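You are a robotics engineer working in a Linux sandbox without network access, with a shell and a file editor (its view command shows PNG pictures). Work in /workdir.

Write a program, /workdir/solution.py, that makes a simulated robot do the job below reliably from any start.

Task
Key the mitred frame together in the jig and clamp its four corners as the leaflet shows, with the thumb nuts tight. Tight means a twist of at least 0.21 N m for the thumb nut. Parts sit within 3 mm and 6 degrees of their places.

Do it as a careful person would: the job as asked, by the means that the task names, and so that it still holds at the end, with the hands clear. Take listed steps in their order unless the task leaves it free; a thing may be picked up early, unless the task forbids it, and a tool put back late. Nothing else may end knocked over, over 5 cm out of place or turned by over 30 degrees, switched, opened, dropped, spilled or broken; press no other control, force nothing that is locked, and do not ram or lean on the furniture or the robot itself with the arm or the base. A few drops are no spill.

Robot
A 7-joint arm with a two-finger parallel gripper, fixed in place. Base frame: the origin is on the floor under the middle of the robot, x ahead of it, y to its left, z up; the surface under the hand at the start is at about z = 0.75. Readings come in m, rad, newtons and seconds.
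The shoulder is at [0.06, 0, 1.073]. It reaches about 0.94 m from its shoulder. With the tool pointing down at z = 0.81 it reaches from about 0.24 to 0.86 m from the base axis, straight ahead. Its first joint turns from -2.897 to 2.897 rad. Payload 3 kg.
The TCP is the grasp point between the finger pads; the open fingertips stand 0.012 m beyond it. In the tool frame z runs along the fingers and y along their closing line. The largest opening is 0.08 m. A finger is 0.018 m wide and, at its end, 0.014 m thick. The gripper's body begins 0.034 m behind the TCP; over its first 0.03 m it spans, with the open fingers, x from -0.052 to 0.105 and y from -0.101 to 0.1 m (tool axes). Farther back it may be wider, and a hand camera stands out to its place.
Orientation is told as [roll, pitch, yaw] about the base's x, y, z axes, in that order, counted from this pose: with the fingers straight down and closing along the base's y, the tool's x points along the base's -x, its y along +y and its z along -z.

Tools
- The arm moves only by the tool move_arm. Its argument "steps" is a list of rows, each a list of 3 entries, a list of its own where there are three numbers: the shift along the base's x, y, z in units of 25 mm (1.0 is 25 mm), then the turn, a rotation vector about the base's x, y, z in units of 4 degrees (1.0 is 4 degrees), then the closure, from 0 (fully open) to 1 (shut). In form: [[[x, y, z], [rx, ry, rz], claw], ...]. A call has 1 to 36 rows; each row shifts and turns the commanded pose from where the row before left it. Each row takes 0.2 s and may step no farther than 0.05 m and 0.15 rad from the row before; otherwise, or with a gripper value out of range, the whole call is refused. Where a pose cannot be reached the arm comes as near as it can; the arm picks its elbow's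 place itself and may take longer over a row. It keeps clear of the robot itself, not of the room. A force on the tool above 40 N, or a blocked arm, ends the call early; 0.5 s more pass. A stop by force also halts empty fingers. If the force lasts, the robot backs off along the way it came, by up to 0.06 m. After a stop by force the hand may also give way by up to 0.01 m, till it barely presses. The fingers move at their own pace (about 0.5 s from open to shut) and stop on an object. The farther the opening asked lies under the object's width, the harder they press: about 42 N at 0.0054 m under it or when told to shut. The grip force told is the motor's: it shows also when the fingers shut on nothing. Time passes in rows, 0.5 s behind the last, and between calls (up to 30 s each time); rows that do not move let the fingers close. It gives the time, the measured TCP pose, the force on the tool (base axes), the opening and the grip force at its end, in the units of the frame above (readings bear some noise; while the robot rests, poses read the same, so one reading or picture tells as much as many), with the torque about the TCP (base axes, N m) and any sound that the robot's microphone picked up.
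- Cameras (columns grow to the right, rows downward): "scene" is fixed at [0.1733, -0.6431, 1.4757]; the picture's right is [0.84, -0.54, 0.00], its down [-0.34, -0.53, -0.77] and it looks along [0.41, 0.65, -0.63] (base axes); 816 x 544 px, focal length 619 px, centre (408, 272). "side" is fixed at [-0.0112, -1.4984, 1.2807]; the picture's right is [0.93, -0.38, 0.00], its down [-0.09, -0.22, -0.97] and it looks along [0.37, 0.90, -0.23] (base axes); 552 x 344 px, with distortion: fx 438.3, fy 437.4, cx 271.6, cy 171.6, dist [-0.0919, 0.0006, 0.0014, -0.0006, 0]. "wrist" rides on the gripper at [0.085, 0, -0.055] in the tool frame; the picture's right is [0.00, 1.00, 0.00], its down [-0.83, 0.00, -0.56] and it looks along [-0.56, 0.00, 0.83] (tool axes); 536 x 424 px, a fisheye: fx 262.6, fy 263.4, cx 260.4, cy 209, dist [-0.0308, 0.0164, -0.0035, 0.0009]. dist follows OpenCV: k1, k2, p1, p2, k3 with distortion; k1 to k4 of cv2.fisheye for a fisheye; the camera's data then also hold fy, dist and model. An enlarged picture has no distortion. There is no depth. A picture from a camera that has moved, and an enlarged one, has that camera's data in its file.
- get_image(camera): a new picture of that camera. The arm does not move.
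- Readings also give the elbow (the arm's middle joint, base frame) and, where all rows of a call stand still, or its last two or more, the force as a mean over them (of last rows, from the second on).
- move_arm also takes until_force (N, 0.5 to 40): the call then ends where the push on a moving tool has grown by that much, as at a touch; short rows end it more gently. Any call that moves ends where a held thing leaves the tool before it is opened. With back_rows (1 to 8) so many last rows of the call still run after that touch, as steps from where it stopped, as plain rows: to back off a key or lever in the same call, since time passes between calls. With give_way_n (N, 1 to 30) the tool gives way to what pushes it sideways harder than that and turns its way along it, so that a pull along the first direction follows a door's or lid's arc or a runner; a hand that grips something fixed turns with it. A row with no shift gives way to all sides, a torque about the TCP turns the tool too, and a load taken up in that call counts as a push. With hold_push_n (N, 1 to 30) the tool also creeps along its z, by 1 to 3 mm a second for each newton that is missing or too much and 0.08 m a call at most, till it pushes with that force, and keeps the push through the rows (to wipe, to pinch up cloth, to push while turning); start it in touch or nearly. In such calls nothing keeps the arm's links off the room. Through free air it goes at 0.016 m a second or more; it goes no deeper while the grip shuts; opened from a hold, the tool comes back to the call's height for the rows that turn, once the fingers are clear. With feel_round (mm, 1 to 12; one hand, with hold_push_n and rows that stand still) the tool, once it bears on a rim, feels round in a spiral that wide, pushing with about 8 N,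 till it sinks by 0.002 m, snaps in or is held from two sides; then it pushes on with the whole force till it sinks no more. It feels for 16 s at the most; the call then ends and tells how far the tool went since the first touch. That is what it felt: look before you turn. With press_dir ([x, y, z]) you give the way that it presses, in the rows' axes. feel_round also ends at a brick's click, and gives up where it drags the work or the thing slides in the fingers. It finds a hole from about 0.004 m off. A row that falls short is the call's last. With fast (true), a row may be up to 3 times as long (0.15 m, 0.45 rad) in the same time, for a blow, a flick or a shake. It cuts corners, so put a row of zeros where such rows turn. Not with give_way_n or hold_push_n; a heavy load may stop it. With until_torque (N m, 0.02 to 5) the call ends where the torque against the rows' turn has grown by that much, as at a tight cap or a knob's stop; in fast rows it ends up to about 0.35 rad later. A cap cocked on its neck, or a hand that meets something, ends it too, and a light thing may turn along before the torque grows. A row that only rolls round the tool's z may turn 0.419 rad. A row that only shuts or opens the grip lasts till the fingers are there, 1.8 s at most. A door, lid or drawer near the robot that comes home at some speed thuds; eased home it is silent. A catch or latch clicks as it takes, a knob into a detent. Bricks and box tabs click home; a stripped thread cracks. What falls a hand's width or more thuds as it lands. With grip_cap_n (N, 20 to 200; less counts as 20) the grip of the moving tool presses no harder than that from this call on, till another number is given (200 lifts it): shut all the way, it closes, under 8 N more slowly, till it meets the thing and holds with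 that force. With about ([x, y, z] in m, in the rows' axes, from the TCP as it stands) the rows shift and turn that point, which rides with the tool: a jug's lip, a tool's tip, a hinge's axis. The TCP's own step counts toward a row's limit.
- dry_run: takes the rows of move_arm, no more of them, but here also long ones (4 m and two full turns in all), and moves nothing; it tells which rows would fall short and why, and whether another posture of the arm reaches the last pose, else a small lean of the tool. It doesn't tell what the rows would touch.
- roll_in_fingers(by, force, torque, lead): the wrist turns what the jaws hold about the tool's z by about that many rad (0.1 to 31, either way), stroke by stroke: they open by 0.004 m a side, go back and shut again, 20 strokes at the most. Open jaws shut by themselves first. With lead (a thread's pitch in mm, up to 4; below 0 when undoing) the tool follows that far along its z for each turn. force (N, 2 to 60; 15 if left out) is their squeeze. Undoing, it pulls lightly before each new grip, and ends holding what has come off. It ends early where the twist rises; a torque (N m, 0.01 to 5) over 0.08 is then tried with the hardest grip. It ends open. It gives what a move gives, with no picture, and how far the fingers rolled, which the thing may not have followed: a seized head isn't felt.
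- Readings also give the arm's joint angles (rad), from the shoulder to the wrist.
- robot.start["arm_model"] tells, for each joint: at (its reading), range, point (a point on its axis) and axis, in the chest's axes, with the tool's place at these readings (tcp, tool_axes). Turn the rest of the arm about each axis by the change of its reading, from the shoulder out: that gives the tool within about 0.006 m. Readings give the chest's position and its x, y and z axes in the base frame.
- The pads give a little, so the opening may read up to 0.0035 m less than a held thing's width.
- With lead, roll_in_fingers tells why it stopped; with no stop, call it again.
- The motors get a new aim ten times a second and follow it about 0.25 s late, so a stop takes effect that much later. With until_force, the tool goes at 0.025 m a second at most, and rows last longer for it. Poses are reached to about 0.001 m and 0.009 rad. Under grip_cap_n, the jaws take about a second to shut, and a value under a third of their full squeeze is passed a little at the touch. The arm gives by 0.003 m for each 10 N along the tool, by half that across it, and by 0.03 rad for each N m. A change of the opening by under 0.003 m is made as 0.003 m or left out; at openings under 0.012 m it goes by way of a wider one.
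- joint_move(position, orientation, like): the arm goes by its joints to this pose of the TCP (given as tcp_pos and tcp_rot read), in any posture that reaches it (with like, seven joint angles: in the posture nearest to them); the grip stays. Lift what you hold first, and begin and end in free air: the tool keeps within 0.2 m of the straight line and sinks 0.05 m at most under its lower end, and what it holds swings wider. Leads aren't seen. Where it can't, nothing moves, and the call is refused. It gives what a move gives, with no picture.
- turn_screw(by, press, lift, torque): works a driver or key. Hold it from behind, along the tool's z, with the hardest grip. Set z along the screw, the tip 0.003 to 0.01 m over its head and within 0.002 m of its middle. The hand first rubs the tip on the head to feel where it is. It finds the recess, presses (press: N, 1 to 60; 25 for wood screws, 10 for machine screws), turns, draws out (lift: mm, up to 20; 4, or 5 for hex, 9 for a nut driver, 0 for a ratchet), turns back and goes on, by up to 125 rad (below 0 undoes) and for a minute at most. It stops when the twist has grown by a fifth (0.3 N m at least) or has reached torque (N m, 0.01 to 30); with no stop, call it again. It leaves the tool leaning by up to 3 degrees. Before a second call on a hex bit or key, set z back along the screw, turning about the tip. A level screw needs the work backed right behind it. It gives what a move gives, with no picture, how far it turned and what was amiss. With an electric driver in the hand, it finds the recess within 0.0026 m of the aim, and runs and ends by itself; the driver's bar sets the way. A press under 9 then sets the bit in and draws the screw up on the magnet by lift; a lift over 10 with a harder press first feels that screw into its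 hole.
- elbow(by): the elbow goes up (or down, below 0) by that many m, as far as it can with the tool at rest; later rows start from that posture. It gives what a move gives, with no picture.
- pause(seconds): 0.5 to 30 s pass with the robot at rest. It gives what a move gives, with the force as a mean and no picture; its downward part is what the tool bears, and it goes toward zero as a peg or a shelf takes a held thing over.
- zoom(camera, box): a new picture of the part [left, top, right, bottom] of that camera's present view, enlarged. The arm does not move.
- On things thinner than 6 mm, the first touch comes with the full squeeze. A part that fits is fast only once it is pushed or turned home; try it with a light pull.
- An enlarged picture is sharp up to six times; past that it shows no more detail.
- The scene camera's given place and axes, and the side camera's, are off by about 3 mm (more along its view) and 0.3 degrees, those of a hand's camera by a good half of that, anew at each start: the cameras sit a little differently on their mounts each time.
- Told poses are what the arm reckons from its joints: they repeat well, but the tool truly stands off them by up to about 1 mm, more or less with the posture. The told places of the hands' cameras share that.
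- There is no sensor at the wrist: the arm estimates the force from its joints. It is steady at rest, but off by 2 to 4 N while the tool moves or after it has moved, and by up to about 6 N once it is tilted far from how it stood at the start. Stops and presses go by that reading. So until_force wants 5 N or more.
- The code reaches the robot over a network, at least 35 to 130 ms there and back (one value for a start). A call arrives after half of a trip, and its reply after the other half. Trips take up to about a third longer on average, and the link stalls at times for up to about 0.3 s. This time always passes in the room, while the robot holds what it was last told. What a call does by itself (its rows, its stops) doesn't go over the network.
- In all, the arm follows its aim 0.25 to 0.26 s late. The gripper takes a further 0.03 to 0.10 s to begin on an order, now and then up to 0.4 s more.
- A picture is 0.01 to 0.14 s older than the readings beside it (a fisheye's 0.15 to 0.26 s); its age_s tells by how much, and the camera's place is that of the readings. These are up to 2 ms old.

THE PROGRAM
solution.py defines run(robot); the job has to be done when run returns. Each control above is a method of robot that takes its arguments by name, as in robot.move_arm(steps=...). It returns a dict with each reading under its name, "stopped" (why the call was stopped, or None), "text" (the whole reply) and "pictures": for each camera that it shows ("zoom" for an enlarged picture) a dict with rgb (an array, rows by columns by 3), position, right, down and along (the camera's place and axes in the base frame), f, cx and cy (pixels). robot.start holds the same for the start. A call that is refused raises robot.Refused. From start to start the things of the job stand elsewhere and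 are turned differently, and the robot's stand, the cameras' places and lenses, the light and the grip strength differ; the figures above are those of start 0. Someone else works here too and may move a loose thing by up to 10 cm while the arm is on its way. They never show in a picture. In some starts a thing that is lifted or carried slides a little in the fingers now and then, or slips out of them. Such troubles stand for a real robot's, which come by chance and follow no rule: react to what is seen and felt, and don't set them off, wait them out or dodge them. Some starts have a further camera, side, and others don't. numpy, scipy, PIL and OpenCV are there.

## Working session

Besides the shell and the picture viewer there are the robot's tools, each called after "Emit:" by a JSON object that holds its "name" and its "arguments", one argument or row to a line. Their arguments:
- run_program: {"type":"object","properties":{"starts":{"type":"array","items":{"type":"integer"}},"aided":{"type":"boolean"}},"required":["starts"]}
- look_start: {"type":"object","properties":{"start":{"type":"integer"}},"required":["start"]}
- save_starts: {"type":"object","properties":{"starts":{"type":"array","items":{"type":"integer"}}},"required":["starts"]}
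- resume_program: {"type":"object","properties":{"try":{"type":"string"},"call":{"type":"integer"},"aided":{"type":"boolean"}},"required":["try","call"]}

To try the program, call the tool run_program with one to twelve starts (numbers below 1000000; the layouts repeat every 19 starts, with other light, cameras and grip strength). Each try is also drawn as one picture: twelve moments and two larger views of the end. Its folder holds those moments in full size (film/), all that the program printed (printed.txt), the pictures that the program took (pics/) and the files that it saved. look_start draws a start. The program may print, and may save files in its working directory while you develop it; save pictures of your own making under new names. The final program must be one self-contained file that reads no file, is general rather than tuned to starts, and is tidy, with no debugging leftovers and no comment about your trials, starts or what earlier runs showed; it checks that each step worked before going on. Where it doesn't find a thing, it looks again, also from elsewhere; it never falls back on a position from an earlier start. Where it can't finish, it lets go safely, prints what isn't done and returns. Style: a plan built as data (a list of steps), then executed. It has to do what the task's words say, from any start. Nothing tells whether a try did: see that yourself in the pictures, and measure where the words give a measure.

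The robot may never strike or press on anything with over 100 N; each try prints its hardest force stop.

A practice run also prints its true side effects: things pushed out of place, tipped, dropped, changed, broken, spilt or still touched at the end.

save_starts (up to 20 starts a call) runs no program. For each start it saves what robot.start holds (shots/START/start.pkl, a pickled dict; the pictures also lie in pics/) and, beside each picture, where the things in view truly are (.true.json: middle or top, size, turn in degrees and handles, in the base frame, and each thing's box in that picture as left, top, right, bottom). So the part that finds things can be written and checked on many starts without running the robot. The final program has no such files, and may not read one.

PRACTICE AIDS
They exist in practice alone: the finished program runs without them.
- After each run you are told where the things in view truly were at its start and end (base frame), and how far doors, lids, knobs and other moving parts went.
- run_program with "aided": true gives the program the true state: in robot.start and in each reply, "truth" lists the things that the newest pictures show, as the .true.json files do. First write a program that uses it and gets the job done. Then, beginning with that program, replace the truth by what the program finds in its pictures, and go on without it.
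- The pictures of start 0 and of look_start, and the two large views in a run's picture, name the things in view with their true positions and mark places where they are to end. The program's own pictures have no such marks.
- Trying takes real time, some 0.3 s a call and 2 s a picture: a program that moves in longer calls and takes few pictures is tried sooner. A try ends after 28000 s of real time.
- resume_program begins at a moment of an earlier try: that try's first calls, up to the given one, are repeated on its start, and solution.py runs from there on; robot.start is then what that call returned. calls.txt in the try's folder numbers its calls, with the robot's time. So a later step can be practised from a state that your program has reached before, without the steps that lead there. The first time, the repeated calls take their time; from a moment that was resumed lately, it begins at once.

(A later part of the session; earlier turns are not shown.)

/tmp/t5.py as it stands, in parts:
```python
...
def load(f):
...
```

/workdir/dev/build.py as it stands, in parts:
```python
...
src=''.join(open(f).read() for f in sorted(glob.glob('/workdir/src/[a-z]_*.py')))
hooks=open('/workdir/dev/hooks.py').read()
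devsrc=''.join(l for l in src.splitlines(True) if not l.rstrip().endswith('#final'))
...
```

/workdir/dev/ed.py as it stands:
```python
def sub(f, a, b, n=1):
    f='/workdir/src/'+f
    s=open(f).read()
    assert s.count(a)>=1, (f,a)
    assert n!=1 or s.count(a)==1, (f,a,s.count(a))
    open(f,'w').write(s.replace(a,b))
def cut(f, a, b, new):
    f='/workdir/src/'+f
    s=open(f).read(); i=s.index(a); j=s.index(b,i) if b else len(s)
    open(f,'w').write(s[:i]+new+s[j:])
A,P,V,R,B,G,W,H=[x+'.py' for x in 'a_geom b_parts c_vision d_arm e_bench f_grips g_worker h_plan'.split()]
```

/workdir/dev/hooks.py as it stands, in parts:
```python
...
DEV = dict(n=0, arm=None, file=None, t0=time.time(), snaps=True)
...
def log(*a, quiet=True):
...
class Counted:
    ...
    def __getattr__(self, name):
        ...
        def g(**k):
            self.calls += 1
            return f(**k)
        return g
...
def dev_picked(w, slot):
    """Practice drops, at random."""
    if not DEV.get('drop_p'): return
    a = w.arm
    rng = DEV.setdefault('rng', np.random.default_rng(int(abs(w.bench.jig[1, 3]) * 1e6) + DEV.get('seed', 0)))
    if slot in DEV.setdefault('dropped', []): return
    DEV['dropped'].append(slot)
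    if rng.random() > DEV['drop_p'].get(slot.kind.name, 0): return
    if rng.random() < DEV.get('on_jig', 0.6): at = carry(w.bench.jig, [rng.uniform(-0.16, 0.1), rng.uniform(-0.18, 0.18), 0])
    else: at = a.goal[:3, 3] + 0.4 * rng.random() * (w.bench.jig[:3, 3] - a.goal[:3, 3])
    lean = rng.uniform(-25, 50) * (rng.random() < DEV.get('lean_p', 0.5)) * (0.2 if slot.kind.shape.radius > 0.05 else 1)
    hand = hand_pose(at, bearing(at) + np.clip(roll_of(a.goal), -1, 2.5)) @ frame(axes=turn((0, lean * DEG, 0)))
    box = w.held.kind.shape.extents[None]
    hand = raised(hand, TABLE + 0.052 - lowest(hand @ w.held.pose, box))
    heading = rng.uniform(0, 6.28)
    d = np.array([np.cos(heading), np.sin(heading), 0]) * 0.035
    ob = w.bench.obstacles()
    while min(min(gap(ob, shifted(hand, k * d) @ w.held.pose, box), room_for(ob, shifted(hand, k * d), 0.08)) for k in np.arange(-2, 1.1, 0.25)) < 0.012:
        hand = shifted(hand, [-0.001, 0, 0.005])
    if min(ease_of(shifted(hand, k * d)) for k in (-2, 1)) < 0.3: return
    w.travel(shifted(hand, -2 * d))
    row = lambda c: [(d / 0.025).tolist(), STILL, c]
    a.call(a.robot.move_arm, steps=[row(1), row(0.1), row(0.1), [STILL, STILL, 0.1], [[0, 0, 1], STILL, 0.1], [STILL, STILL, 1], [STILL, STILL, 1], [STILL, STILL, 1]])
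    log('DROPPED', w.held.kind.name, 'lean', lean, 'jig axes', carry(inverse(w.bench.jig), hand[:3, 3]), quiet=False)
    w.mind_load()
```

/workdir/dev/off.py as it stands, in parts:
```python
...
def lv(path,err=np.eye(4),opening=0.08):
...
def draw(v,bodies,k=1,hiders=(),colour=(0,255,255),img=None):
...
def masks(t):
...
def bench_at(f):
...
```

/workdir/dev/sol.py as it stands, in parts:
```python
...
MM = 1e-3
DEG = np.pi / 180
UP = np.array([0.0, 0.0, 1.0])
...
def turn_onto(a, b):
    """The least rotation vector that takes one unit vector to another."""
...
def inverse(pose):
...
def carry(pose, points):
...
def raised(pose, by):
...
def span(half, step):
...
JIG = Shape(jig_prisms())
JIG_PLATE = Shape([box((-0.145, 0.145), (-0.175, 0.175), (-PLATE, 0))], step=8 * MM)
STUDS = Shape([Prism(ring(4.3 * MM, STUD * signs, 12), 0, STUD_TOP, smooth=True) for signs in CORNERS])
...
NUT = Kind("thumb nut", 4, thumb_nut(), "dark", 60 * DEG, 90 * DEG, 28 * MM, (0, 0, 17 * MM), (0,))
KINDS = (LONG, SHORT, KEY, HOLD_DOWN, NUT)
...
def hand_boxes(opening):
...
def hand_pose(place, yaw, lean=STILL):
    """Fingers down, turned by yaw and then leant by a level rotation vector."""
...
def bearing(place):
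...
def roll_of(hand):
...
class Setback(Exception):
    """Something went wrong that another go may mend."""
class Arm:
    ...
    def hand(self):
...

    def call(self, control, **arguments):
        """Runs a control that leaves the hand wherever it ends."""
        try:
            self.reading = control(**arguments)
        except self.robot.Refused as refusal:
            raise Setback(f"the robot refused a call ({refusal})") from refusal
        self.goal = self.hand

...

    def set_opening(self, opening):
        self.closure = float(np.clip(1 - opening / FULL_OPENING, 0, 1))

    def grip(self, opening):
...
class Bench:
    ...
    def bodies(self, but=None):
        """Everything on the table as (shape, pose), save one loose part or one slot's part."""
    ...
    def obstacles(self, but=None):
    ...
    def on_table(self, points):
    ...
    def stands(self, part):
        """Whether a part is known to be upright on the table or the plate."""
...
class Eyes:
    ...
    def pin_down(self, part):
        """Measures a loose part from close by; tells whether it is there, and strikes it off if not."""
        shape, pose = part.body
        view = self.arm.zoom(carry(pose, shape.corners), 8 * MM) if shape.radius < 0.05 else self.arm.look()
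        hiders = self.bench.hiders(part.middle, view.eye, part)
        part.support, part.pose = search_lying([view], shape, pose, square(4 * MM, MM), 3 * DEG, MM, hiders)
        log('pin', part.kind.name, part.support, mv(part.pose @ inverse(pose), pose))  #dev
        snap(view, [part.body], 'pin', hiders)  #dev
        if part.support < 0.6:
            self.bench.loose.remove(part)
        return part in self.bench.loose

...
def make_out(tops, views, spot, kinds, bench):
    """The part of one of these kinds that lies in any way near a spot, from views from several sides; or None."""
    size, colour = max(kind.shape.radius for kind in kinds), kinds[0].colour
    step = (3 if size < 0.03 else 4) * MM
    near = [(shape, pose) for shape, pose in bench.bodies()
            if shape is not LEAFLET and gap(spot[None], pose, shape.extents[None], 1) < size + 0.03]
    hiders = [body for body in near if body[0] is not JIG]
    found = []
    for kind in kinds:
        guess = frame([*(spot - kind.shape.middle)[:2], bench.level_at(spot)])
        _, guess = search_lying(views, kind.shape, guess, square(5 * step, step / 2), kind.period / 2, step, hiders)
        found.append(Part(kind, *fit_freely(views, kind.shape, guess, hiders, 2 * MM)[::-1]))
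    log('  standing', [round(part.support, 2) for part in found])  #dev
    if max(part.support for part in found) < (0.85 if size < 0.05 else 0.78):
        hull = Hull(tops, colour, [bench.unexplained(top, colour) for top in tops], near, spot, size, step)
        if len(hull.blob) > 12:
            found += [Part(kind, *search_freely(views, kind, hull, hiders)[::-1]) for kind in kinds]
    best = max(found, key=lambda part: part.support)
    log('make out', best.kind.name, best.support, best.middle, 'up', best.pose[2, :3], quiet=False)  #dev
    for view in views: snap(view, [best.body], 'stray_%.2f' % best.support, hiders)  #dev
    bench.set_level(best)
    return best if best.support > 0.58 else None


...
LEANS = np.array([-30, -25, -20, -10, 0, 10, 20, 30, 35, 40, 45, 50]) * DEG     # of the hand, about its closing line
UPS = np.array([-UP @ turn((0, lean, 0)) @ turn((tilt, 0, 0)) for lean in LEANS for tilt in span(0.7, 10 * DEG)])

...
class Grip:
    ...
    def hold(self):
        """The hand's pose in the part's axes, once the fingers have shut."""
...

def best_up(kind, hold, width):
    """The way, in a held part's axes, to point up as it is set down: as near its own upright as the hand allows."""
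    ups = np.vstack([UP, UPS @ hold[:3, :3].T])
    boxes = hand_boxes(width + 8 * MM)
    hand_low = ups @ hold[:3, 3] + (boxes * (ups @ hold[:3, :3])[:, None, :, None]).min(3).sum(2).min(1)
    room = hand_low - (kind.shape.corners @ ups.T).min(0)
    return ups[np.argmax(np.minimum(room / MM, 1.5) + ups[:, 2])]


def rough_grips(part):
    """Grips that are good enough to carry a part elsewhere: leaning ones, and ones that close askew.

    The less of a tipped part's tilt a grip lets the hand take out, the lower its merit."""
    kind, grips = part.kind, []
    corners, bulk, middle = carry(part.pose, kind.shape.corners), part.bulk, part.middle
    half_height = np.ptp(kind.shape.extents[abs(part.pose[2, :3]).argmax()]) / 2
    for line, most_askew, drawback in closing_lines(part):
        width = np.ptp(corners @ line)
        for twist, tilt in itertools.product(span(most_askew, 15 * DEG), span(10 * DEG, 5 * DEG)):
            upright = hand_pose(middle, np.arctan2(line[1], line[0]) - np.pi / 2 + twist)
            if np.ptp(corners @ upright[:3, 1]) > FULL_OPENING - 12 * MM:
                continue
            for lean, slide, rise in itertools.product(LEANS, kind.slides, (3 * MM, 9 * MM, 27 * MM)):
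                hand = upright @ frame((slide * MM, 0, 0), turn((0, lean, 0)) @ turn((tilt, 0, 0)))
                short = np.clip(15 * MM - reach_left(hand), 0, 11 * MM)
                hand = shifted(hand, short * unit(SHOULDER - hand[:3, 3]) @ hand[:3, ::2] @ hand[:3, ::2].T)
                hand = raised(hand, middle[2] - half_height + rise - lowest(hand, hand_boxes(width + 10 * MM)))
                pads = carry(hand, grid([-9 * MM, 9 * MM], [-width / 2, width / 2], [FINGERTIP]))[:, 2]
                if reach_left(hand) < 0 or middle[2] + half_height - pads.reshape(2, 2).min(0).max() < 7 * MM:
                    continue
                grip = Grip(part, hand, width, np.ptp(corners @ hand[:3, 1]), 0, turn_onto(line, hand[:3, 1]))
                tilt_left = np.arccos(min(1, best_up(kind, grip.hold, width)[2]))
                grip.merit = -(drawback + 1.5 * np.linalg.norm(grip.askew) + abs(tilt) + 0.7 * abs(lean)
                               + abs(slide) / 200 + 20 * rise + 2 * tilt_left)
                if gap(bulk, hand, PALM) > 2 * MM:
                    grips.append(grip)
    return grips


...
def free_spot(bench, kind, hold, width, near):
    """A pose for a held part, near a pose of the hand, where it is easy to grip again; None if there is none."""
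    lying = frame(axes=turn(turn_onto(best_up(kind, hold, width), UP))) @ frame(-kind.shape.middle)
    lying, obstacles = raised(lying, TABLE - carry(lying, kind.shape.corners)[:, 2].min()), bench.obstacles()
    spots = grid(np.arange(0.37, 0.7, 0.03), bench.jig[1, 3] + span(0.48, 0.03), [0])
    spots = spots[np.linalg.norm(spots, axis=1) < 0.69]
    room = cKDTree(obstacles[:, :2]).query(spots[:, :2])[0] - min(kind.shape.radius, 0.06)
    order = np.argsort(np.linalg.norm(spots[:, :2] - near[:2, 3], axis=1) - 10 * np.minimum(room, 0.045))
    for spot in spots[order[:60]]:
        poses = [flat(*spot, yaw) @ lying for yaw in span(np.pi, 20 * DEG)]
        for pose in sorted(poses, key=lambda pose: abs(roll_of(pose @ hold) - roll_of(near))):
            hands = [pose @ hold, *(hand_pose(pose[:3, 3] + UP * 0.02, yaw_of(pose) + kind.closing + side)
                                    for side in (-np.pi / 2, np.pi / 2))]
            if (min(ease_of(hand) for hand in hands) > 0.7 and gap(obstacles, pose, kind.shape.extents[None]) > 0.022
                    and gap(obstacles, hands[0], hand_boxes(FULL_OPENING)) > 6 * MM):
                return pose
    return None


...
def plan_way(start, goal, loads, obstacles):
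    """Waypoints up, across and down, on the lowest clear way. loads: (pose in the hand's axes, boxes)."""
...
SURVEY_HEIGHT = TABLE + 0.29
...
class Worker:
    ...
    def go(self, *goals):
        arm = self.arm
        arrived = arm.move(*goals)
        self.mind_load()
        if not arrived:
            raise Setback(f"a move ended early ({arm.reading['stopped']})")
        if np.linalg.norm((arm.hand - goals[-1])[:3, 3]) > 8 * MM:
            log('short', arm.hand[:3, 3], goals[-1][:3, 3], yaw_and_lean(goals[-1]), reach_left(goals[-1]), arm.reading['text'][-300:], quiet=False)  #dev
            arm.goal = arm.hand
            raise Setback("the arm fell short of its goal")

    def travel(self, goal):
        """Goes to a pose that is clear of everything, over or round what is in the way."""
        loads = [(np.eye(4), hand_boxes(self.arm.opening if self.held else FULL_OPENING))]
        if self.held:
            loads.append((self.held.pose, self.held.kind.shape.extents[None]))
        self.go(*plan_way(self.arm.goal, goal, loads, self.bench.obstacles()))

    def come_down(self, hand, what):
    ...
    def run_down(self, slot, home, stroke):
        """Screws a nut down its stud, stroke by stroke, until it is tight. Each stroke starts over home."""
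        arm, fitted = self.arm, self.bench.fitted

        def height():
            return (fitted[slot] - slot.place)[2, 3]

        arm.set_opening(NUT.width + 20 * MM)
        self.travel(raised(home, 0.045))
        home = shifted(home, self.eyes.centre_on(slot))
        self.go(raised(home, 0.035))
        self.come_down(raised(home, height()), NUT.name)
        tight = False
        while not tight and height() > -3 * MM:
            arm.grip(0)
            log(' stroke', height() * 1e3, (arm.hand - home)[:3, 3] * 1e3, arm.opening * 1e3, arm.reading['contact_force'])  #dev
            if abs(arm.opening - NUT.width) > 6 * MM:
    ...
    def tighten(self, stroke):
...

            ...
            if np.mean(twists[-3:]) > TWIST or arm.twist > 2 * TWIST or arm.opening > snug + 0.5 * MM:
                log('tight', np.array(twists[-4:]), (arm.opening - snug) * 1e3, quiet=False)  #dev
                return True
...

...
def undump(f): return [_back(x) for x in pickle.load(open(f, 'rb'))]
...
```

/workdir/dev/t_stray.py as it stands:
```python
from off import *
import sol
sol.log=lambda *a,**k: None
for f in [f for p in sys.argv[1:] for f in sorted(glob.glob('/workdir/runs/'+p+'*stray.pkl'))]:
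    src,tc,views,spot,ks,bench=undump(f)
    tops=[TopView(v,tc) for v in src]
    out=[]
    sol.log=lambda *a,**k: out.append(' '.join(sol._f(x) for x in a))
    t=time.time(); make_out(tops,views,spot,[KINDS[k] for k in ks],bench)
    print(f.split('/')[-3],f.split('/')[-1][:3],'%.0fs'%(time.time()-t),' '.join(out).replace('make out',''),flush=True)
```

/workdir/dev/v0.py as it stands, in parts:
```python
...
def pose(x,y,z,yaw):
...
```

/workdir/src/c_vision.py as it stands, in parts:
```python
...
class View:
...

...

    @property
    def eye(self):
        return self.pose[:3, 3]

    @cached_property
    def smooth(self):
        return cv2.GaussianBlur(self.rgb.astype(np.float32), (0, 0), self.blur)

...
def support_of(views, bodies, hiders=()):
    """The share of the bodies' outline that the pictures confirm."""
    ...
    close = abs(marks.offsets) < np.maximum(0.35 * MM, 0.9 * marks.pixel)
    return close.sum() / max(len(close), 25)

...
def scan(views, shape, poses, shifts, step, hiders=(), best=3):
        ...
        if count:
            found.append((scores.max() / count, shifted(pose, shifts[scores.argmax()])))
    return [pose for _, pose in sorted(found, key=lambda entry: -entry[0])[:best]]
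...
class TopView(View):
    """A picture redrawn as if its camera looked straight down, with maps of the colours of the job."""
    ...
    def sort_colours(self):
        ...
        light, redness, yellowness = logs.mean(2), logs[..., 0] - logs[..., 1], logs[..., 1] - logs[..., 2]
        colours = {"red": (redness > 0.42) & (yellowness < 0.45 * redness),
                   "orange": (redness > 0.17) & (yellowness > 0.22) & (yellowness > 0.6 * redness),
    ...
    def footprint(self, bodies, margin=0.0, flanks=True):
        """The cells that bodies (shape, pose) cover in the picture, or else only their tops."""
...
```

```bash
cd /workdir; cat > /tmp/t6.py <<'E'
from off import *
tiles=[]
for r in ['018_start1','018_start17','018_start2','018_start3','018_start5','018_start7']:
    cks=sorted(glob.glob(f'runs/{r}/ck/*.pkl'),key=lambda f:int(f.split('/')[-1][:-4]))
    d=pickle.load(open(cks[2],'rb')); err,tc=d[2],d[7]
    b=bench_at(cks[2])
    M,Pl,T=[],[],[]
    for f in sorted(glob.glob(f'runs/{r}/pics/*wrist.png'))[2:14]:
        v=lv(f,err); top=TopView(v,tc); lg=top.logs-tc
        ch=np.dstack([lg[...,0]-lg[...,1],lg[...,1]-lg[...,2],lg.mean(2)])
        er=lambda m,k=5: cv2.erode(m.astype(np.uint8),np.ones((k,k)))>0
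        near=top.valid&(np.linalg.norm(top.ground-top.eye,axis=2)<0.45)
        for p in b.loose:
            if p.kind.colour=='orange' and support_of([v],[p.body])>0.5: M.append(ch[er(top.footprint([p.body],flanks=False))&near])
        Pl.append(ch[er(top.footprint([(JIG_PLATE,b.jig)]))&~top.footprint([(JIG,b.jig),(STUDS,b.jig)],6*MM)&near&~top.footprint([p.body for p in b.loose],6*MM)])
        T.append(ch[~top.footprint(b.bodies(),12*MM)&near&b.on_table(top.ground)&(top.ground[...,0]<0.85)&(top.ground[...,0]>0.3)])
    M,Pl,T=map(np.vstack,(M,Pl,T))
    print(r,'moulding red',np.percentile(M[:,0],[0.5,5,50]),'yel',np.percentile(M[:,1],[0.5,5,50]),'| plate red',np.percentile(Pl[:,0],[50,95,99.5]),'yel',np.percentile(Pl[:,1],[5,50,95]),'| table red',np.percentile(T[:,0],[99.5]),'yel',np.percentile(T[:,1],[99.5]))
    img=np.zeros((400,300,3))
    for k,X in enumerate((M,Pl,T)):
        H=np.histogram2d(X[:,1],X[:,0],bins=(400,300),range=((-0.1,0.7),(-0.1,0.5)))[0]
        img[...,k]=np.clip(np.log1p(cv2.GaussianBlur(H,(0,0),1)*4)*70,0,255)
    img[::50]=70; img[:,::50]=70
    tiles.append(img[::-1].astype(np.uint8))
Image.fromarray(np.vstack([np.hstack(tiles[:3]),np.hstack(tiles[3:])])).save('viz/t1.png')
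E
dev/py /tmp/t6.py
```

```text
018_start1 moulding red [-0.015  0.253  0.291] yel [-0.052  0.314  0.424] | plate red [0.038 0.073 0.129] yel [0.09 0.18 0.23] | table red [0.046] yel [0.043]
018_start17 moulding red [0.152 0.228 0.276] yel [0.138 0.254 0.405] | plate red [0.033 0.068 0.12 ] yel [0.113 0.183 0.23 ] | table red [0.041] yel [0.046]
018_start2 moulding red [0.058 0.235 0.275] yel [0.059 0.336 0.438] | plate red [0.019 0.051 0.077] yel [0.079 0.174 0.238] | table red [0.044] yel [0.071]
018_start3 moulding red [0.145 0.262 0.298] yel [0.136 0.337 0.438] | plate red [0.041 0.076 0.094] yel [0.067 0.178 0.235] | table red [0.048] yel [0.04]
018_start5 moulding red [0.12  0.222 0.27 ] yel [0.125 0.266 0.411] | plate red [0.028 0.063 0.117] yel [0.111 0.194 0.244] | table red [0.051] yel [0.073]
018_start7 moulding red [0.213 0.252 0.289] yel [0.254 0.338 0.44 ] | plate red [0.029 0.056 0.166] yel [0.09  0.18  0.242] | table red [0.04] yel [0.042]
```

View /workdir/viz/t1.png

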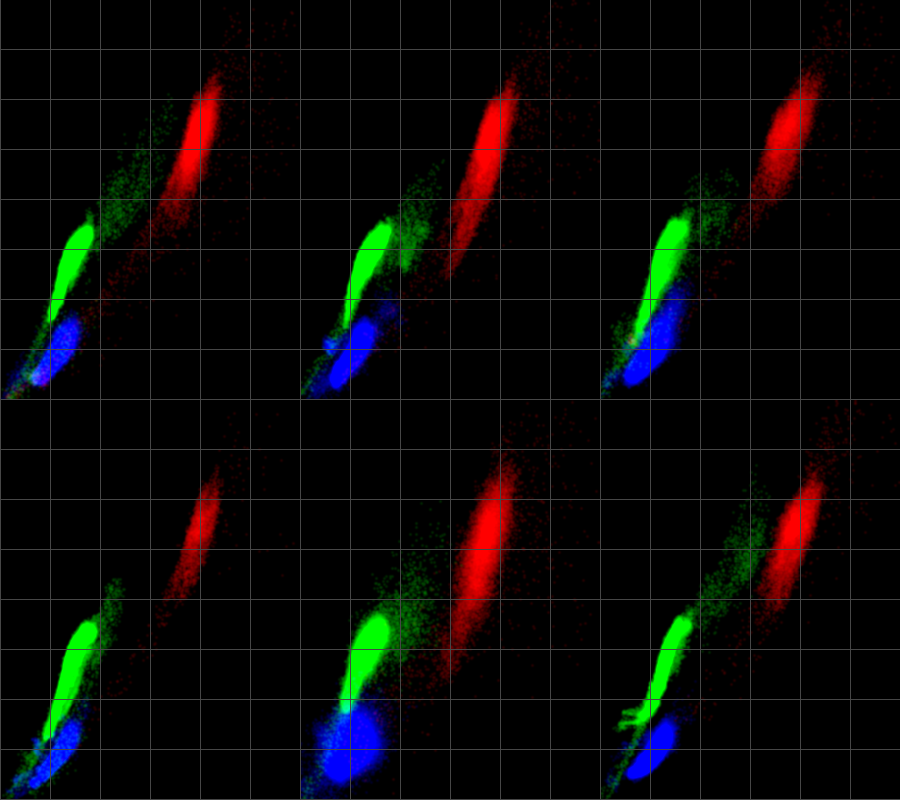

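```bash
cd /workdir; cat > /tmp/e3.py <<'E'
from ed import *
cut(V,'''        colours = {"red"''','''                   "green"''','''        colours = {"red": (redness > 0.3) & (yellowness < 0.4 * redness),
                   "orange": (redness > 0.09 + 0.27 * yellowness) & (yellowness > np.maximum(0.65 * redness - 0.07, 0.04)),
''')
E
dev/py /tmp/e3.py; python3 dev/build.py dev; cat > /tmp/t7.py <<'E'
from off import *
ims=[]
for a in ('020_start7/dumps/005','020_start7/dumps/009','020_start3/dumps/001','020_start3/dumps/009'):
    src,tc,views,spot,ks,bench=undump(f'runs/{a}_stray.pkl')
    ims.append(np.hstack([masks(TopView(v,tc)) for v in src]))
Image.fromarray(np.vstack(ims)).resize((945,1260)).save('viz/t1.png')
E
dev/py /tmp/t7.py
```

```text
(no output)
```

View /workdir/viz/t1.png

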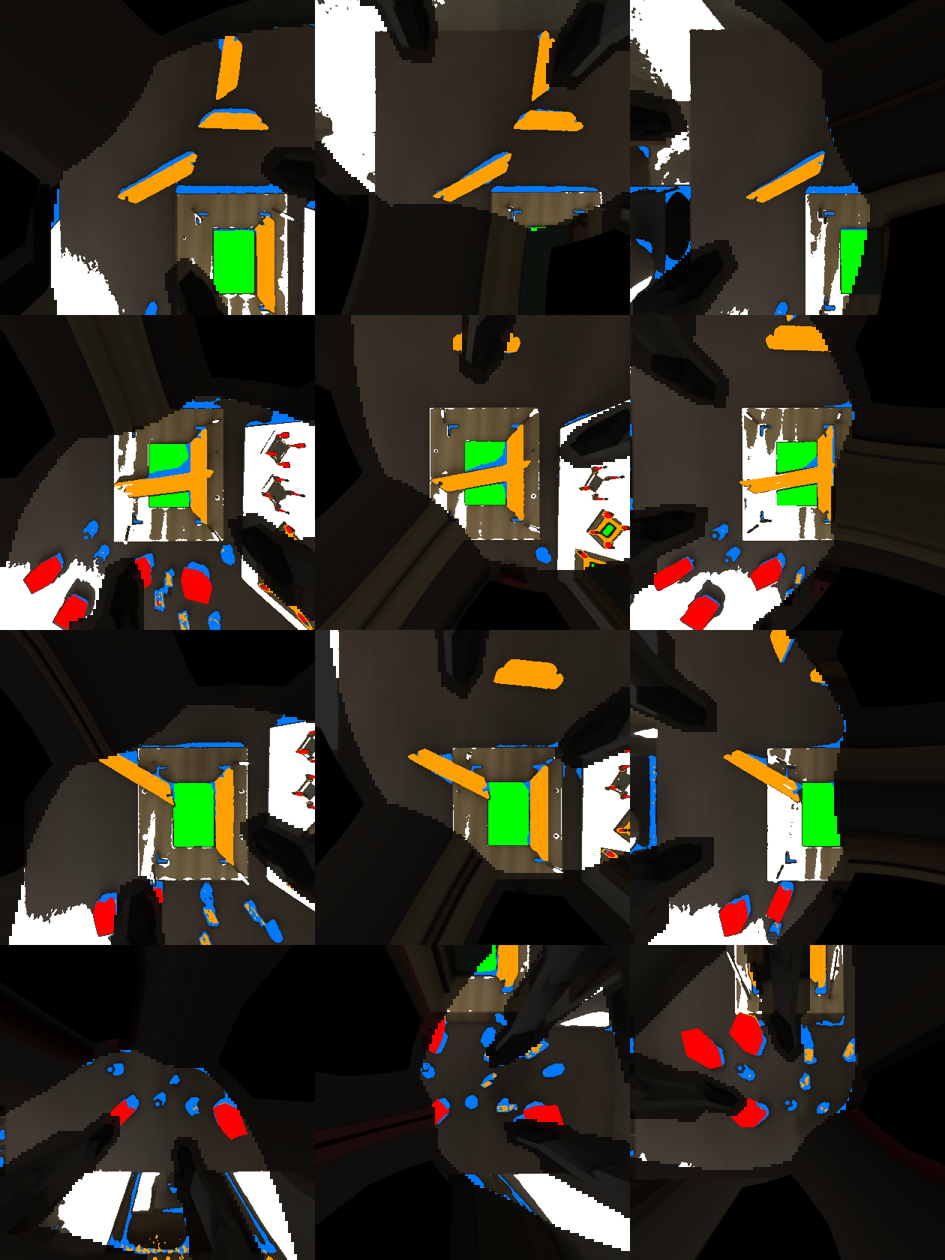

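```bash
cd /workdir; cat > /tmp/e3.py <<'E'
from ed import *
cut(V,'''        colours = {"red"''','''                   "green"''','''        glossy, warm = light > 0.1, yellowness > 0.65 * redness - 0.07
        colours = {"red": (redness > np.where(glossy, 0.3, 0.42)) & (yellowness < 0.4 * redness),
                   "orange": (redness > 0.1 + 0.27 * yellowness) & (yellowness > np.where(glossy, 0.05, 0.22)) & warm,
''')
E
dev/py /tmp/e3.py; python3 dev/build.py dev; (dev/py dev/t_stray.py '020_start3/dumps/00[15678]' '020_start3/dumps/01[01]' '019_start7/dumps/006' '020_start7/dumps/01[7-9]' > /tmp/o1 &  dev/py dev/t_stray.py '020_start7/dumps/00[159]' '020_start7/dumps/02[0-9]' > /tmp/o2; wait); cat /tmp/o1 /tmp/o2
```

```text
020_start3 001 7s   standing [(0.33)]  long moulding 0.804 [0.513,0.1584,0.7759] up [0.1354,0.0877,0.9869]
020_start3 005 6s   standing [(0.28)]  short moulding 0.677 [0.6307,0.3829,0.7726] up [0.1333,0.101,0.9859]
020_start3 006 6s   standing [(0.34)]  short moulding 0.679 [0.6303,0.3833,0.7725] up [0.1328,0.1108,0.9849]
020_start3 007 6s   standing [(0.26)]  short moulding 0.739 [0.6302,0.3833,0.7721] up [0.1314,0.0942,0.9868]
020_start3 008 6s   standing [(0.29)]  short moulding 0.668 [0.6306,0.3835,0.7722] up [0.128,0.0988,0.9868]
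020_start3 010 4s   standing [(0.53)]  butterfly key 0.534 [0.7126,-0.2269,0.7628] up [0.0366,0.0416,0.9985]
020_start3 011 0s   standing [(0.15), (0.85)]  thumb nut 0.851 [0.8871,-0.2746,0.758] up [-0.033,-0.0213,0.9992]
019_start7 006 4s   standing [(0.3)]  butterfly key 0.767 [0.7638,0.3282,0.7582] up [0.0311,0.9993,-0.0218]
020_start7 017 1s   standing [(0.83)]  short moulding 0.826 [0.5503,0.4105,0.7595] up [0.0002,-0.0321,0.9995]
020_start7 018 4s   standing [(0.32)]  butterfly key 0.713 [0.6677,-0.2492,0.7624] up [0.9992,-0.0184,0.0346]
020_start7 019 5s   standing [(0.23)]  butterfly key 0.654 [0.6669,0.0364,0.788] up [0.5966,0.8017,0.0367]
020_start7 001 7s   standing [(0.25)]  long moulding 0.729 [0.7143,0.2432,0.7683] up [0.004,1.,0.0021]
020_start7 005 6s   standing [(0.26)]  long moulding 0.776 [0.5252,0.2564,0.7596] up [0.0013,0.0071,1.]
020_start7 009 7s   standing [(0.49)]  long moulding 0.739 [0.696,0.0338,0.7883] up [-0.0923,0.0087,0.9957]
020_start7 020 5s   standing [(0.17)]  butterfly key 0.524 [0.6746,0.0427,0.7863] up [-1.,0.0027,0.0051]
020_start7 021 5s   standing [(0.13)]  butterfly key 0.605 [0.6747,0.0422,0.7863] up [-1.,0.0052,0.0019]
020_start7 022 2s   standing [(0.14)]  butterfly key 0.410 [0.8621,-0.1775,0.7771] up [-0.3553,0.6011,0.7158]
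020_start7 023 4s   standing [(0.33)]  butterfly key 0.327 [0.6396,-0.202,0.7666] up [-0.0291,-0.0844,0.996]
020_start7 024 3s   standing [(0.07)]  butterfly key 0.691 [0.824,-0.0219,0.8197] up [0.4204,0.284,0.8617]
020_start7 025 3s   standing [(0.14)]  butterfly key 0.848 [0.823,-0.0284,0.8205] up [-0.9202,0.1908,0.3418]
020_start7 026 4s   standing [(0.06)]  butterfly key 0.354 [0.8616,0.189,0.7439] up [0.3771,0.8028,0.4619]
020_start7 027 0s   standing [(0.24)]  butterfly key 0.236 [0.2333,0.0052,0.7627] up [0.052,0.0232,0.9984]
020_start7 028 5s   standing [(0.29)]  butterfly key 0.602 [0.6743,0.0428,0.7865] up [0.9997,0.0222,0.0054]
020_start7 029 4s   standing [(0.11)]  butterfly key 0.275 [0.665,0.2342,0.7619] up [-0.9523,0.127,0.2774]
```

```bash
cd /workdir; cat > /tmp/t7.py <<'E'
from off import *
import sol
sol.log=lambda *a,**k: None
ims=[]
for a in ('020_start7/dumps/025','020_start7/dumps/020'):
    src,tc,views,spot,ks,bench=undump(f'runs/{a}_stray.pkl')
    got=[]
    sol.snap=lambda v,b,n,h: got.append(draw(v,b,hiders=h))
    make_out([TopView(v,tc) for v in src],views,spot,[KINDS[k] for k in ks],bench)
    ims.append(np.hstack(got))
Image.fromarray(np.vstack(ims)).resize((1206,804)).save('viz/t1.png')
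E
dev/py /tmp/t7.py
```

```text
(no output)
```

View /workdir/viz/t1.png

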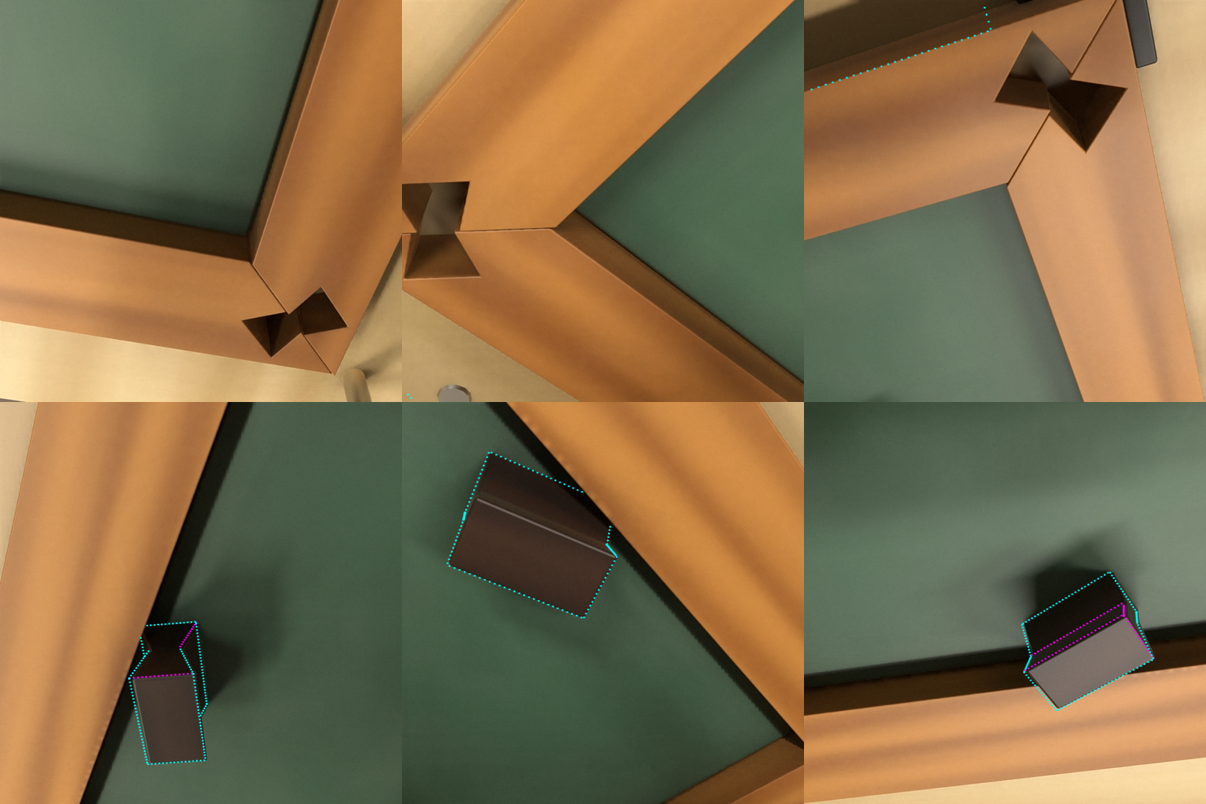

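```bash
cd /workdir; cat > /tmp/e4.py <<'E'
from ed import *
sub(V,'max(len(close), 25)','max(len(close), 40 * len(views) - 15)')
sub(V,'found.append((scores.max() / count, ','found.append((scores.max() / max(count, 30 * len(views)), ')
sub(B,'return best if best.support > 0.58 else None','return best if best.support > 0.48 else None')
sub(B,'''        if part.support < 0.6:
            self.bench.loose''','''        if part.support < (0.6 if self.bench.stands(part) else 0.45):
            self.bench.loose''')
sub(G,'''    room = hand_low - (kind.shape.corners @ ups.T).min(0)
    return ups[np.argmax(np.minimum(room / MM, 1.5) + ups[:, 2])]''','''    low = (kind.shape.corners @ ups.T).min(0)
    fall = ups @ kind.shape.middle - low
    return ups[np.argmax(np.minimum((hand_low - low) / MM, 1.5) + ups[:, 2] - 40 * np.maximum(fall - 0.022, 0) * (kind.shape.radius > 0.05))]''')
sub(R,'''    def call(self, control''','''    @property
    def wound_up(self):
        """Whether the upper arm has twisted far from its plain posture, as it does little by little."""
        return abs(self.reading["joint angles"][2]) > 0.95

    def call(self, control''')
sub(R,'''    def set_opening(self''','''    def unwind(self):
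        """Goes back to the plain posture and to the same pose, for which the hand needs free air."""
        joints, ahead = self.reading["joint angles"], bearing(self.hand[:3, 3])
        plain = [ahead, joints[1] * np.cos(joints[0] - ahead), 0, joints[3], 0, joints[5], -roll_of(self.hand)]
        self.call(self.robot.joint_move, position=self.reading["tcp_pos"], orientation=self.reading["tcp_rot"],
                  like=[float(angle) for angle in plain])
        log('unwound', np.array(joints), np.array(self.reading['joint angles']))  #dev

    def set_opening(self''')
sub(W,'''        self.go(*plan_way(self.arm.goal, goal, loads, self.bench.obstacles()))
''','''        if arm.wound_up:
            ahead = bearing(arm.goal[:3, 3]) / 2
            aloft = hand_pose((0.6 * np.cos(ahead), 0.6 * np.sin(ahead), SURVEY_HEIGHT), ahead + roll_of(arm.goal) / 2)
            self.go(*plan_way(arm.goal, aloft, loads, obstacles))
            arm.unwind()
        self.go(*plan_way(arm.goal, goal, loads, obstacles))
''')
sub(W,'''        loads = [(np.eye(4), hand_boxes(self.arm.opening if''','''        arm, obstacles = self.arm, self.bench.obstacles()
        loads = [(np.eye(4), hand_boxes(arm.opening if''')
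sub(W,'''arm.reading['text'][-300:], quiet=False)''','''np.array(arm.reading['joint angles']), str(arm.reading.get('out of reach, approached as far as the arm can'))[:90], quiet=False)''')
sub(W,'''        arm.set_opening(NUT.width + 20 * MM)
        self.travel(raised(home, 0.045))''','''        if DEV.get('skip_run'): return  #dev
        arm.set_opening(NUT.width + 20 * MM)
        self.travel(raised(home, 0.045))''')
sub(B,"'up', best.pose[2, :3], quiet=False)","'up', best.pose[2, :3])")
sub(W,"(arm.opening - snug) * 1e3, quiet=False)","(arm.opening - snug) * 1e3)")
s=open('/workdir/dev/hooks.py').read()
s=s.replace("""            self.calls += 1
""","""            if DEV['arm'] and DEV['arm'].reading['time_s'] > DEV.get('limit', 2600): raise Setback('dev time limit')
            self.calls += 1
""").replace("carry(inverse(w.bench.jig), hand[:3, 3]), quiet=False)","carry(inverse(w.bench.jig), hand[:3, 3]))")
open('/workdir/dev/hooks.py','w').write(s)
E
dev/py /tmp/e4.py; python3 dev/build.py dev; cat dev/t_grips.py; dev/py dev/t_grips.py 2>&1 | tail -32
```

```text
from off import *
import time
b=bench_at('runs/018_start3/ck/'+sorted(os.listdir('runs/018_start3/ck'),key=lambda s:int(s[:-4]))[2])
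for k,ax in ((KEY,(0,0,0)),(KEY,(0,90,0)),(KEY,(90,0,0)),(NUT,(90,0,0)),(NUT,(0,90,0)),(NUT,(180,0,0)),(NUT,(52,0,0)),(HOLD_DOWN,(90,0,0)),(HOLD_DOWN,(0,-90,0)),(HOLD_DOWN,(180,0,0)),(SHORT,(90,0,0)),(LONG,(0,8,0)),(LONG,(20,0,0))):
    pose=flat(0.45,-0.05,0,0.4)@frame(axes=turn(np.array(ax)*DEG))@frame(-k.shape.middle); pose=raised(pose,TABLE-carry(pose,k.shape.corners)[:,2].min())
    t=time.time();p=Part(k,pose); best=best_grip(rough_grips(p),np.zeros((0,3)))
    if not best: print(k.name,ax,None); continue
    m=free_spot(b,k,best.hold,best.width,best.hand)
    print(k.name,ax,'%.2f lean %.0f w %.1f left %.0f lean %.0f room %.1f t %.1f'%(best.merit,np.linalg.norm(yaw_and_lean(best.hand)[1])/DEG,best.width*1e3,np.arccos(min(1,m[2,2]))/DEG,np.linalg.norm(yaw_and_lean(m@best.hold)[1])/DEG, (lowest(m@best.hold,hand_boxes(best.width+.008))-TABLE)*1e3,time.time()-t),best.hold[:3,3]*1e3)
butterfly key (0, 0, 0) 1.82 lean 0 w 24.0 left 0 lean 0 room 9.0 t 2.7 [ 0.  0. 21.]
butterfly key (0, 90, 0) 0.46 lean 50 w 16.0 left 10 lean 30 room 2.1 t 1.6 [-11.889   0.     14.375]
butterfly key (90, 0, 0) 0.99 lean 25 w 24.0 left 15 lean 50 room 5.1 t 1.0 [ 0.    15.679 14.375]
thumb nut (90, 0, 0) 0.30 lean 20 w 32.2 left 25 lean 45 room 1.7 t 2.1 [0.    8.883 9.5  ]
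thumb nut (0, 90, 0) 0.46 lean 40 w 28.9 left 25 lean 25 room 1.5 t 2.2 [-7.878  0.     9.5  ]
thumb nut (180, 0, 0) -2.02 lean 30 w 28.9 left 100 lean 51 room 1.8 t 2.4 [ 0.     0.    -6.163]
thumb nut (52, 0, 0) 1.30 lean 10 w 28.9 left 0 lean 48 room 2.8 t 2.2 [ 2.617  8.755 17.521]
hold-down (90, 0, 0) 0.70 lean 30 w 63.6 left 10 lean 50 room 4.3 t 4.8 [ 9.8    5.163 15.   ]
hold-down (0, -90, 0) 0.74 lean 30 w 40.0 left 10 lean 50 room 7.4 t 7.4 [21.163  0.    15.   ]
hold-down (180, 0, 0) -1.81 lean 30 w 40.0 left 92 lean 61 room 2.2 t 3.1 [ 1.8   -0.     4.837]
short moulding (90, 0, 0) -0.56 lean 10 w 18.0 left 61 lean 31 room 1.6 t 3.4 [30.     4.381  9.   ]
long moulding (0, 8, 0) 1.94 lean 0 w 36.0 left 0 lean 8 room 1.8 t 0.9 [-0.835  0.    14.942]
long moulding (20, 0, 0) 1.46 lean 5 w 36.0 left 0 lean 0 room 6.1 t 0.8 [ 0.     0.8   18.144]
```

```bash
cd /workdir; cat > /tmp/e4.py <<'E'
from ed import *
cut(G,'''    fall = ups @''','''def rough_grips''','''    fall = ups @ kind.shape.middle - low
    return ups[np.argmax(np.minimum((hand_low - low) / MM, 1.5) + ups[:, 2] - 15 * fall)]


''')
sub(G,'for tilt in span(0.7, 10 * DEG)])','for tilt in span(0.7, 5 * DEG)])')
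sub(G,'20 * rise + 2 * tilt_left','8 * rise + 3 * tilt_left')
E
dev/py /tmp/e4.py; python3 dev/build.py dev; sed -i 's/(SHORT,(90,0,0)),/(SHORT,(90,0,0)),(LONG,(-90,0,0)),/' dev/t_grips.py; dev/py dev/t_grips.py 2>&1 | tail -32
```

```text
butterfly key (0, 0, 0) 1.93 lean 0 w 24.0 left 0 lean 0 room 9.0 t 3.0 [ 0.  0. 21.]
butterfly key (0, 90, 0) 0.39 lean 50 w 16.0 left 10 lean 30 room 2.1 t 2.1 [-11.889   0.     14.375]
butterfly key (90, 0, 0) 0.84 lean 25 w 24.0 left 15 lean 50 room 5.1 t 1.2 [ 0.    15.679 14.375]
thumb nut (90, 0, 0) 0.08 lean 22 w 28.9 left 16 lean 50 room 1.7 t 2.8 [ 4.972 13.238 10.468]
thumb nut (0, 90, 0) 0.13 lean 40 w 28.9 left 25 lean 25 room 1.5 t 3.2 [-7.878  0.     9.5  ]
thumb nut (180, 0, 0) -3.65 lean 30 w 28.9 left 100 lean 51 room 1.8 t 3.6 [ 0.     0.    -6.163]
thumb nut (52, 0, 0) 1.41 lean 10 w 28.9 left 0 lean 48 room 2.8 t 2.9 [ 2.617  8.755 17.521]
hold-down (90, 0, 0) 0.64 lean 30 w 63.6 left 10 lean 50 room 4.3 t 6.6 [ 9.8    5.163 15.   ]
hold-down (0, -90, 0) 0.89 lean 30 w 40.0 left 10 lean 50 room 7.4 t 9.2 [21.163  0.    15.   ]
hold-down (180, 0, 0) -3.32 lean 30 w 40.0 left 92 lean 61 room 2.2 t 3.9 [ 1.8   -0.     4.837]
short moulding (90, 0, 0) -1.10 lean 0 w 18.0 left 55 lean 35 room 7.0 t 3.6 [ 0. 21.  9.]
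long moulding (-90, 0, 0) -0.95 lean 0 w 18.0 left 51 lean 41 room 1.5 t 2.1 [-45.  -3.   9.]
long moulding (0, 8, 0) 1.98 lean 0 w 36.0 left 0 lean 8 room 1.8 t 1.0 [-0.835  0.    14.942]
long moulding (20, 0, 0) 1.50 lean 5 w 36.0 left 0 lean 0 room 6.1 t 1.4 [ 0.     0.8   18.144]
```

```bash
cd /workdir; cat > /tmp/e4.py <<'E'
from ed import *
cut(G,'def best_up(','def rough_grips','''def best_up(kind, hold, width):
    """The way, in a held part's axes, to point up as it is set down, and that way's drawback.

    It is as near the part's own upright as the hand allows, with little height left to fall."""
    ups = np.vstack([UP, UPS @ hold[:3, :3].T])
    boxes = hand_boxes(width + 8 * MM)
    hand_low = ups @ hold[:3, 3] + (boxes * (ups @ hold[:3, :3])[:, None, :, None]).min(3).sum(2).min(1)
    low = (kind.shape.corners @ ups.T).min(0)
    drawbacks = (np.arccos(ups[:, 2].clip(-1, 1)) + 15 * (ups @ kind.shape.middle - low)
                 + np.maximum(1.5 - (hand_low - low) / MM, 0))
    return ups[drawbacks.argmin()], drawbacks.min()


''')
sub(G,'''                tilt_left = np.arccos(min(1, best_up(kind, grip.hold, width)[2]))
''','')
sub(G,'8 * rise + 3 * tilt_left','8 * rise + 3 * best_up(kind, grip.hold, width)[1]')
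sub(G,'turn_onto(best_up(kind, hold, width), UP)','turn_onto(best_up(kind, hold, width)[0], UP)')
E
dev/py /tmp/e4.py; python3 dev/build.py dev;  dev/py dev/t_grips.py 2>&1 | tail -32
```

```text
butterfly key (0, 0, 0) 1.28 lean 0 w 24.0 left 0 lean 0 room 9.0 t 3.0 [ 0.  0. 21.]
butterfly key (0, 90, 0) -0.34 lean 50 w 16.0 left 10 lean 30 room 2.1 t 2.1 [-11.889   0.     14.375]
butterfly key (90, 0, 0) 0.12 lean 25 w 24.0 left 15 lean 50 room 5.1 t 1.2 [ 0.    15.679 14.375]
thumb nut (90, 0, 0) -0.46 lean 22 w 28.9 left 16 lean 50 room 1.7 t 2.7 [ 4.972 13.238 10.468]
thumb nut (0, 90, 0) -0.49 lean 40 w 28.9 left 25 lean 25 room 1.5 t 2.8 [-7.878  0.     9.5  ]
thumb nut (180, 0, 0) -4.43 lean 30 w 28.9 left 100 lean 51 room 1.8 t 2.9 [ 0.     0.    -6.163]
thumb nut (52, 0, 0) 0.98 lean 10 w 28.9 left 0 lean 48 room 2.8 t 2.8 [ 2.617  8.755 17.521]
hold-down (90, 0, 0) -0.18 lean 30 w 63.6 left 10 lean 50 room 4.3 t 6.0 [ 9.8    5.163 15.   ]
hold-down (0, -90, 0) -0.02 lean 30 w 40.0 left 10 lean 50 room 7.4 t 9.3 [21.163  0.    15.   ]
hold-down (180, 0, 0) -5.02 lean 30 w 40.0 left 92 lean 61 room 2.2 t 3.8 [ 1.8   -0.     4.837]
short moulding (90, 0, 0) -1.99 lean 0 w 18.0 left 55 lean 35 room 7.0 t 3.5 [ 0. 21.  9.]
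long moulding (-90, 0, 0) -1.99 lean 0 w 18.0 left 55 lean 35 room 7.0 t 1.7 [  0. -21.   9.]
long moulding (0, 8, 0) 1.57 lean 0 w 36.0 left 0 lean 8 room 1.8 t 0.8 [-0.835  0.    14.942]
long moulding (20, 0, 0) 1.09 lean 5 w 36.0 left 0 lean 0 room 6.1 t 0.8 [ 0.     0.8   18.144]
```

```bash
cd /workdir; echo '{"drop_p":{"long moulding":0.4,"short moulding":0.4,"butterfly key":0.5,"hold-down":0.5,"thumb nut":0.8},"skip_run":true,"limit":2400}' > dev/conf.json; python3 dev/build.py drops
```

```text
(no output)
```

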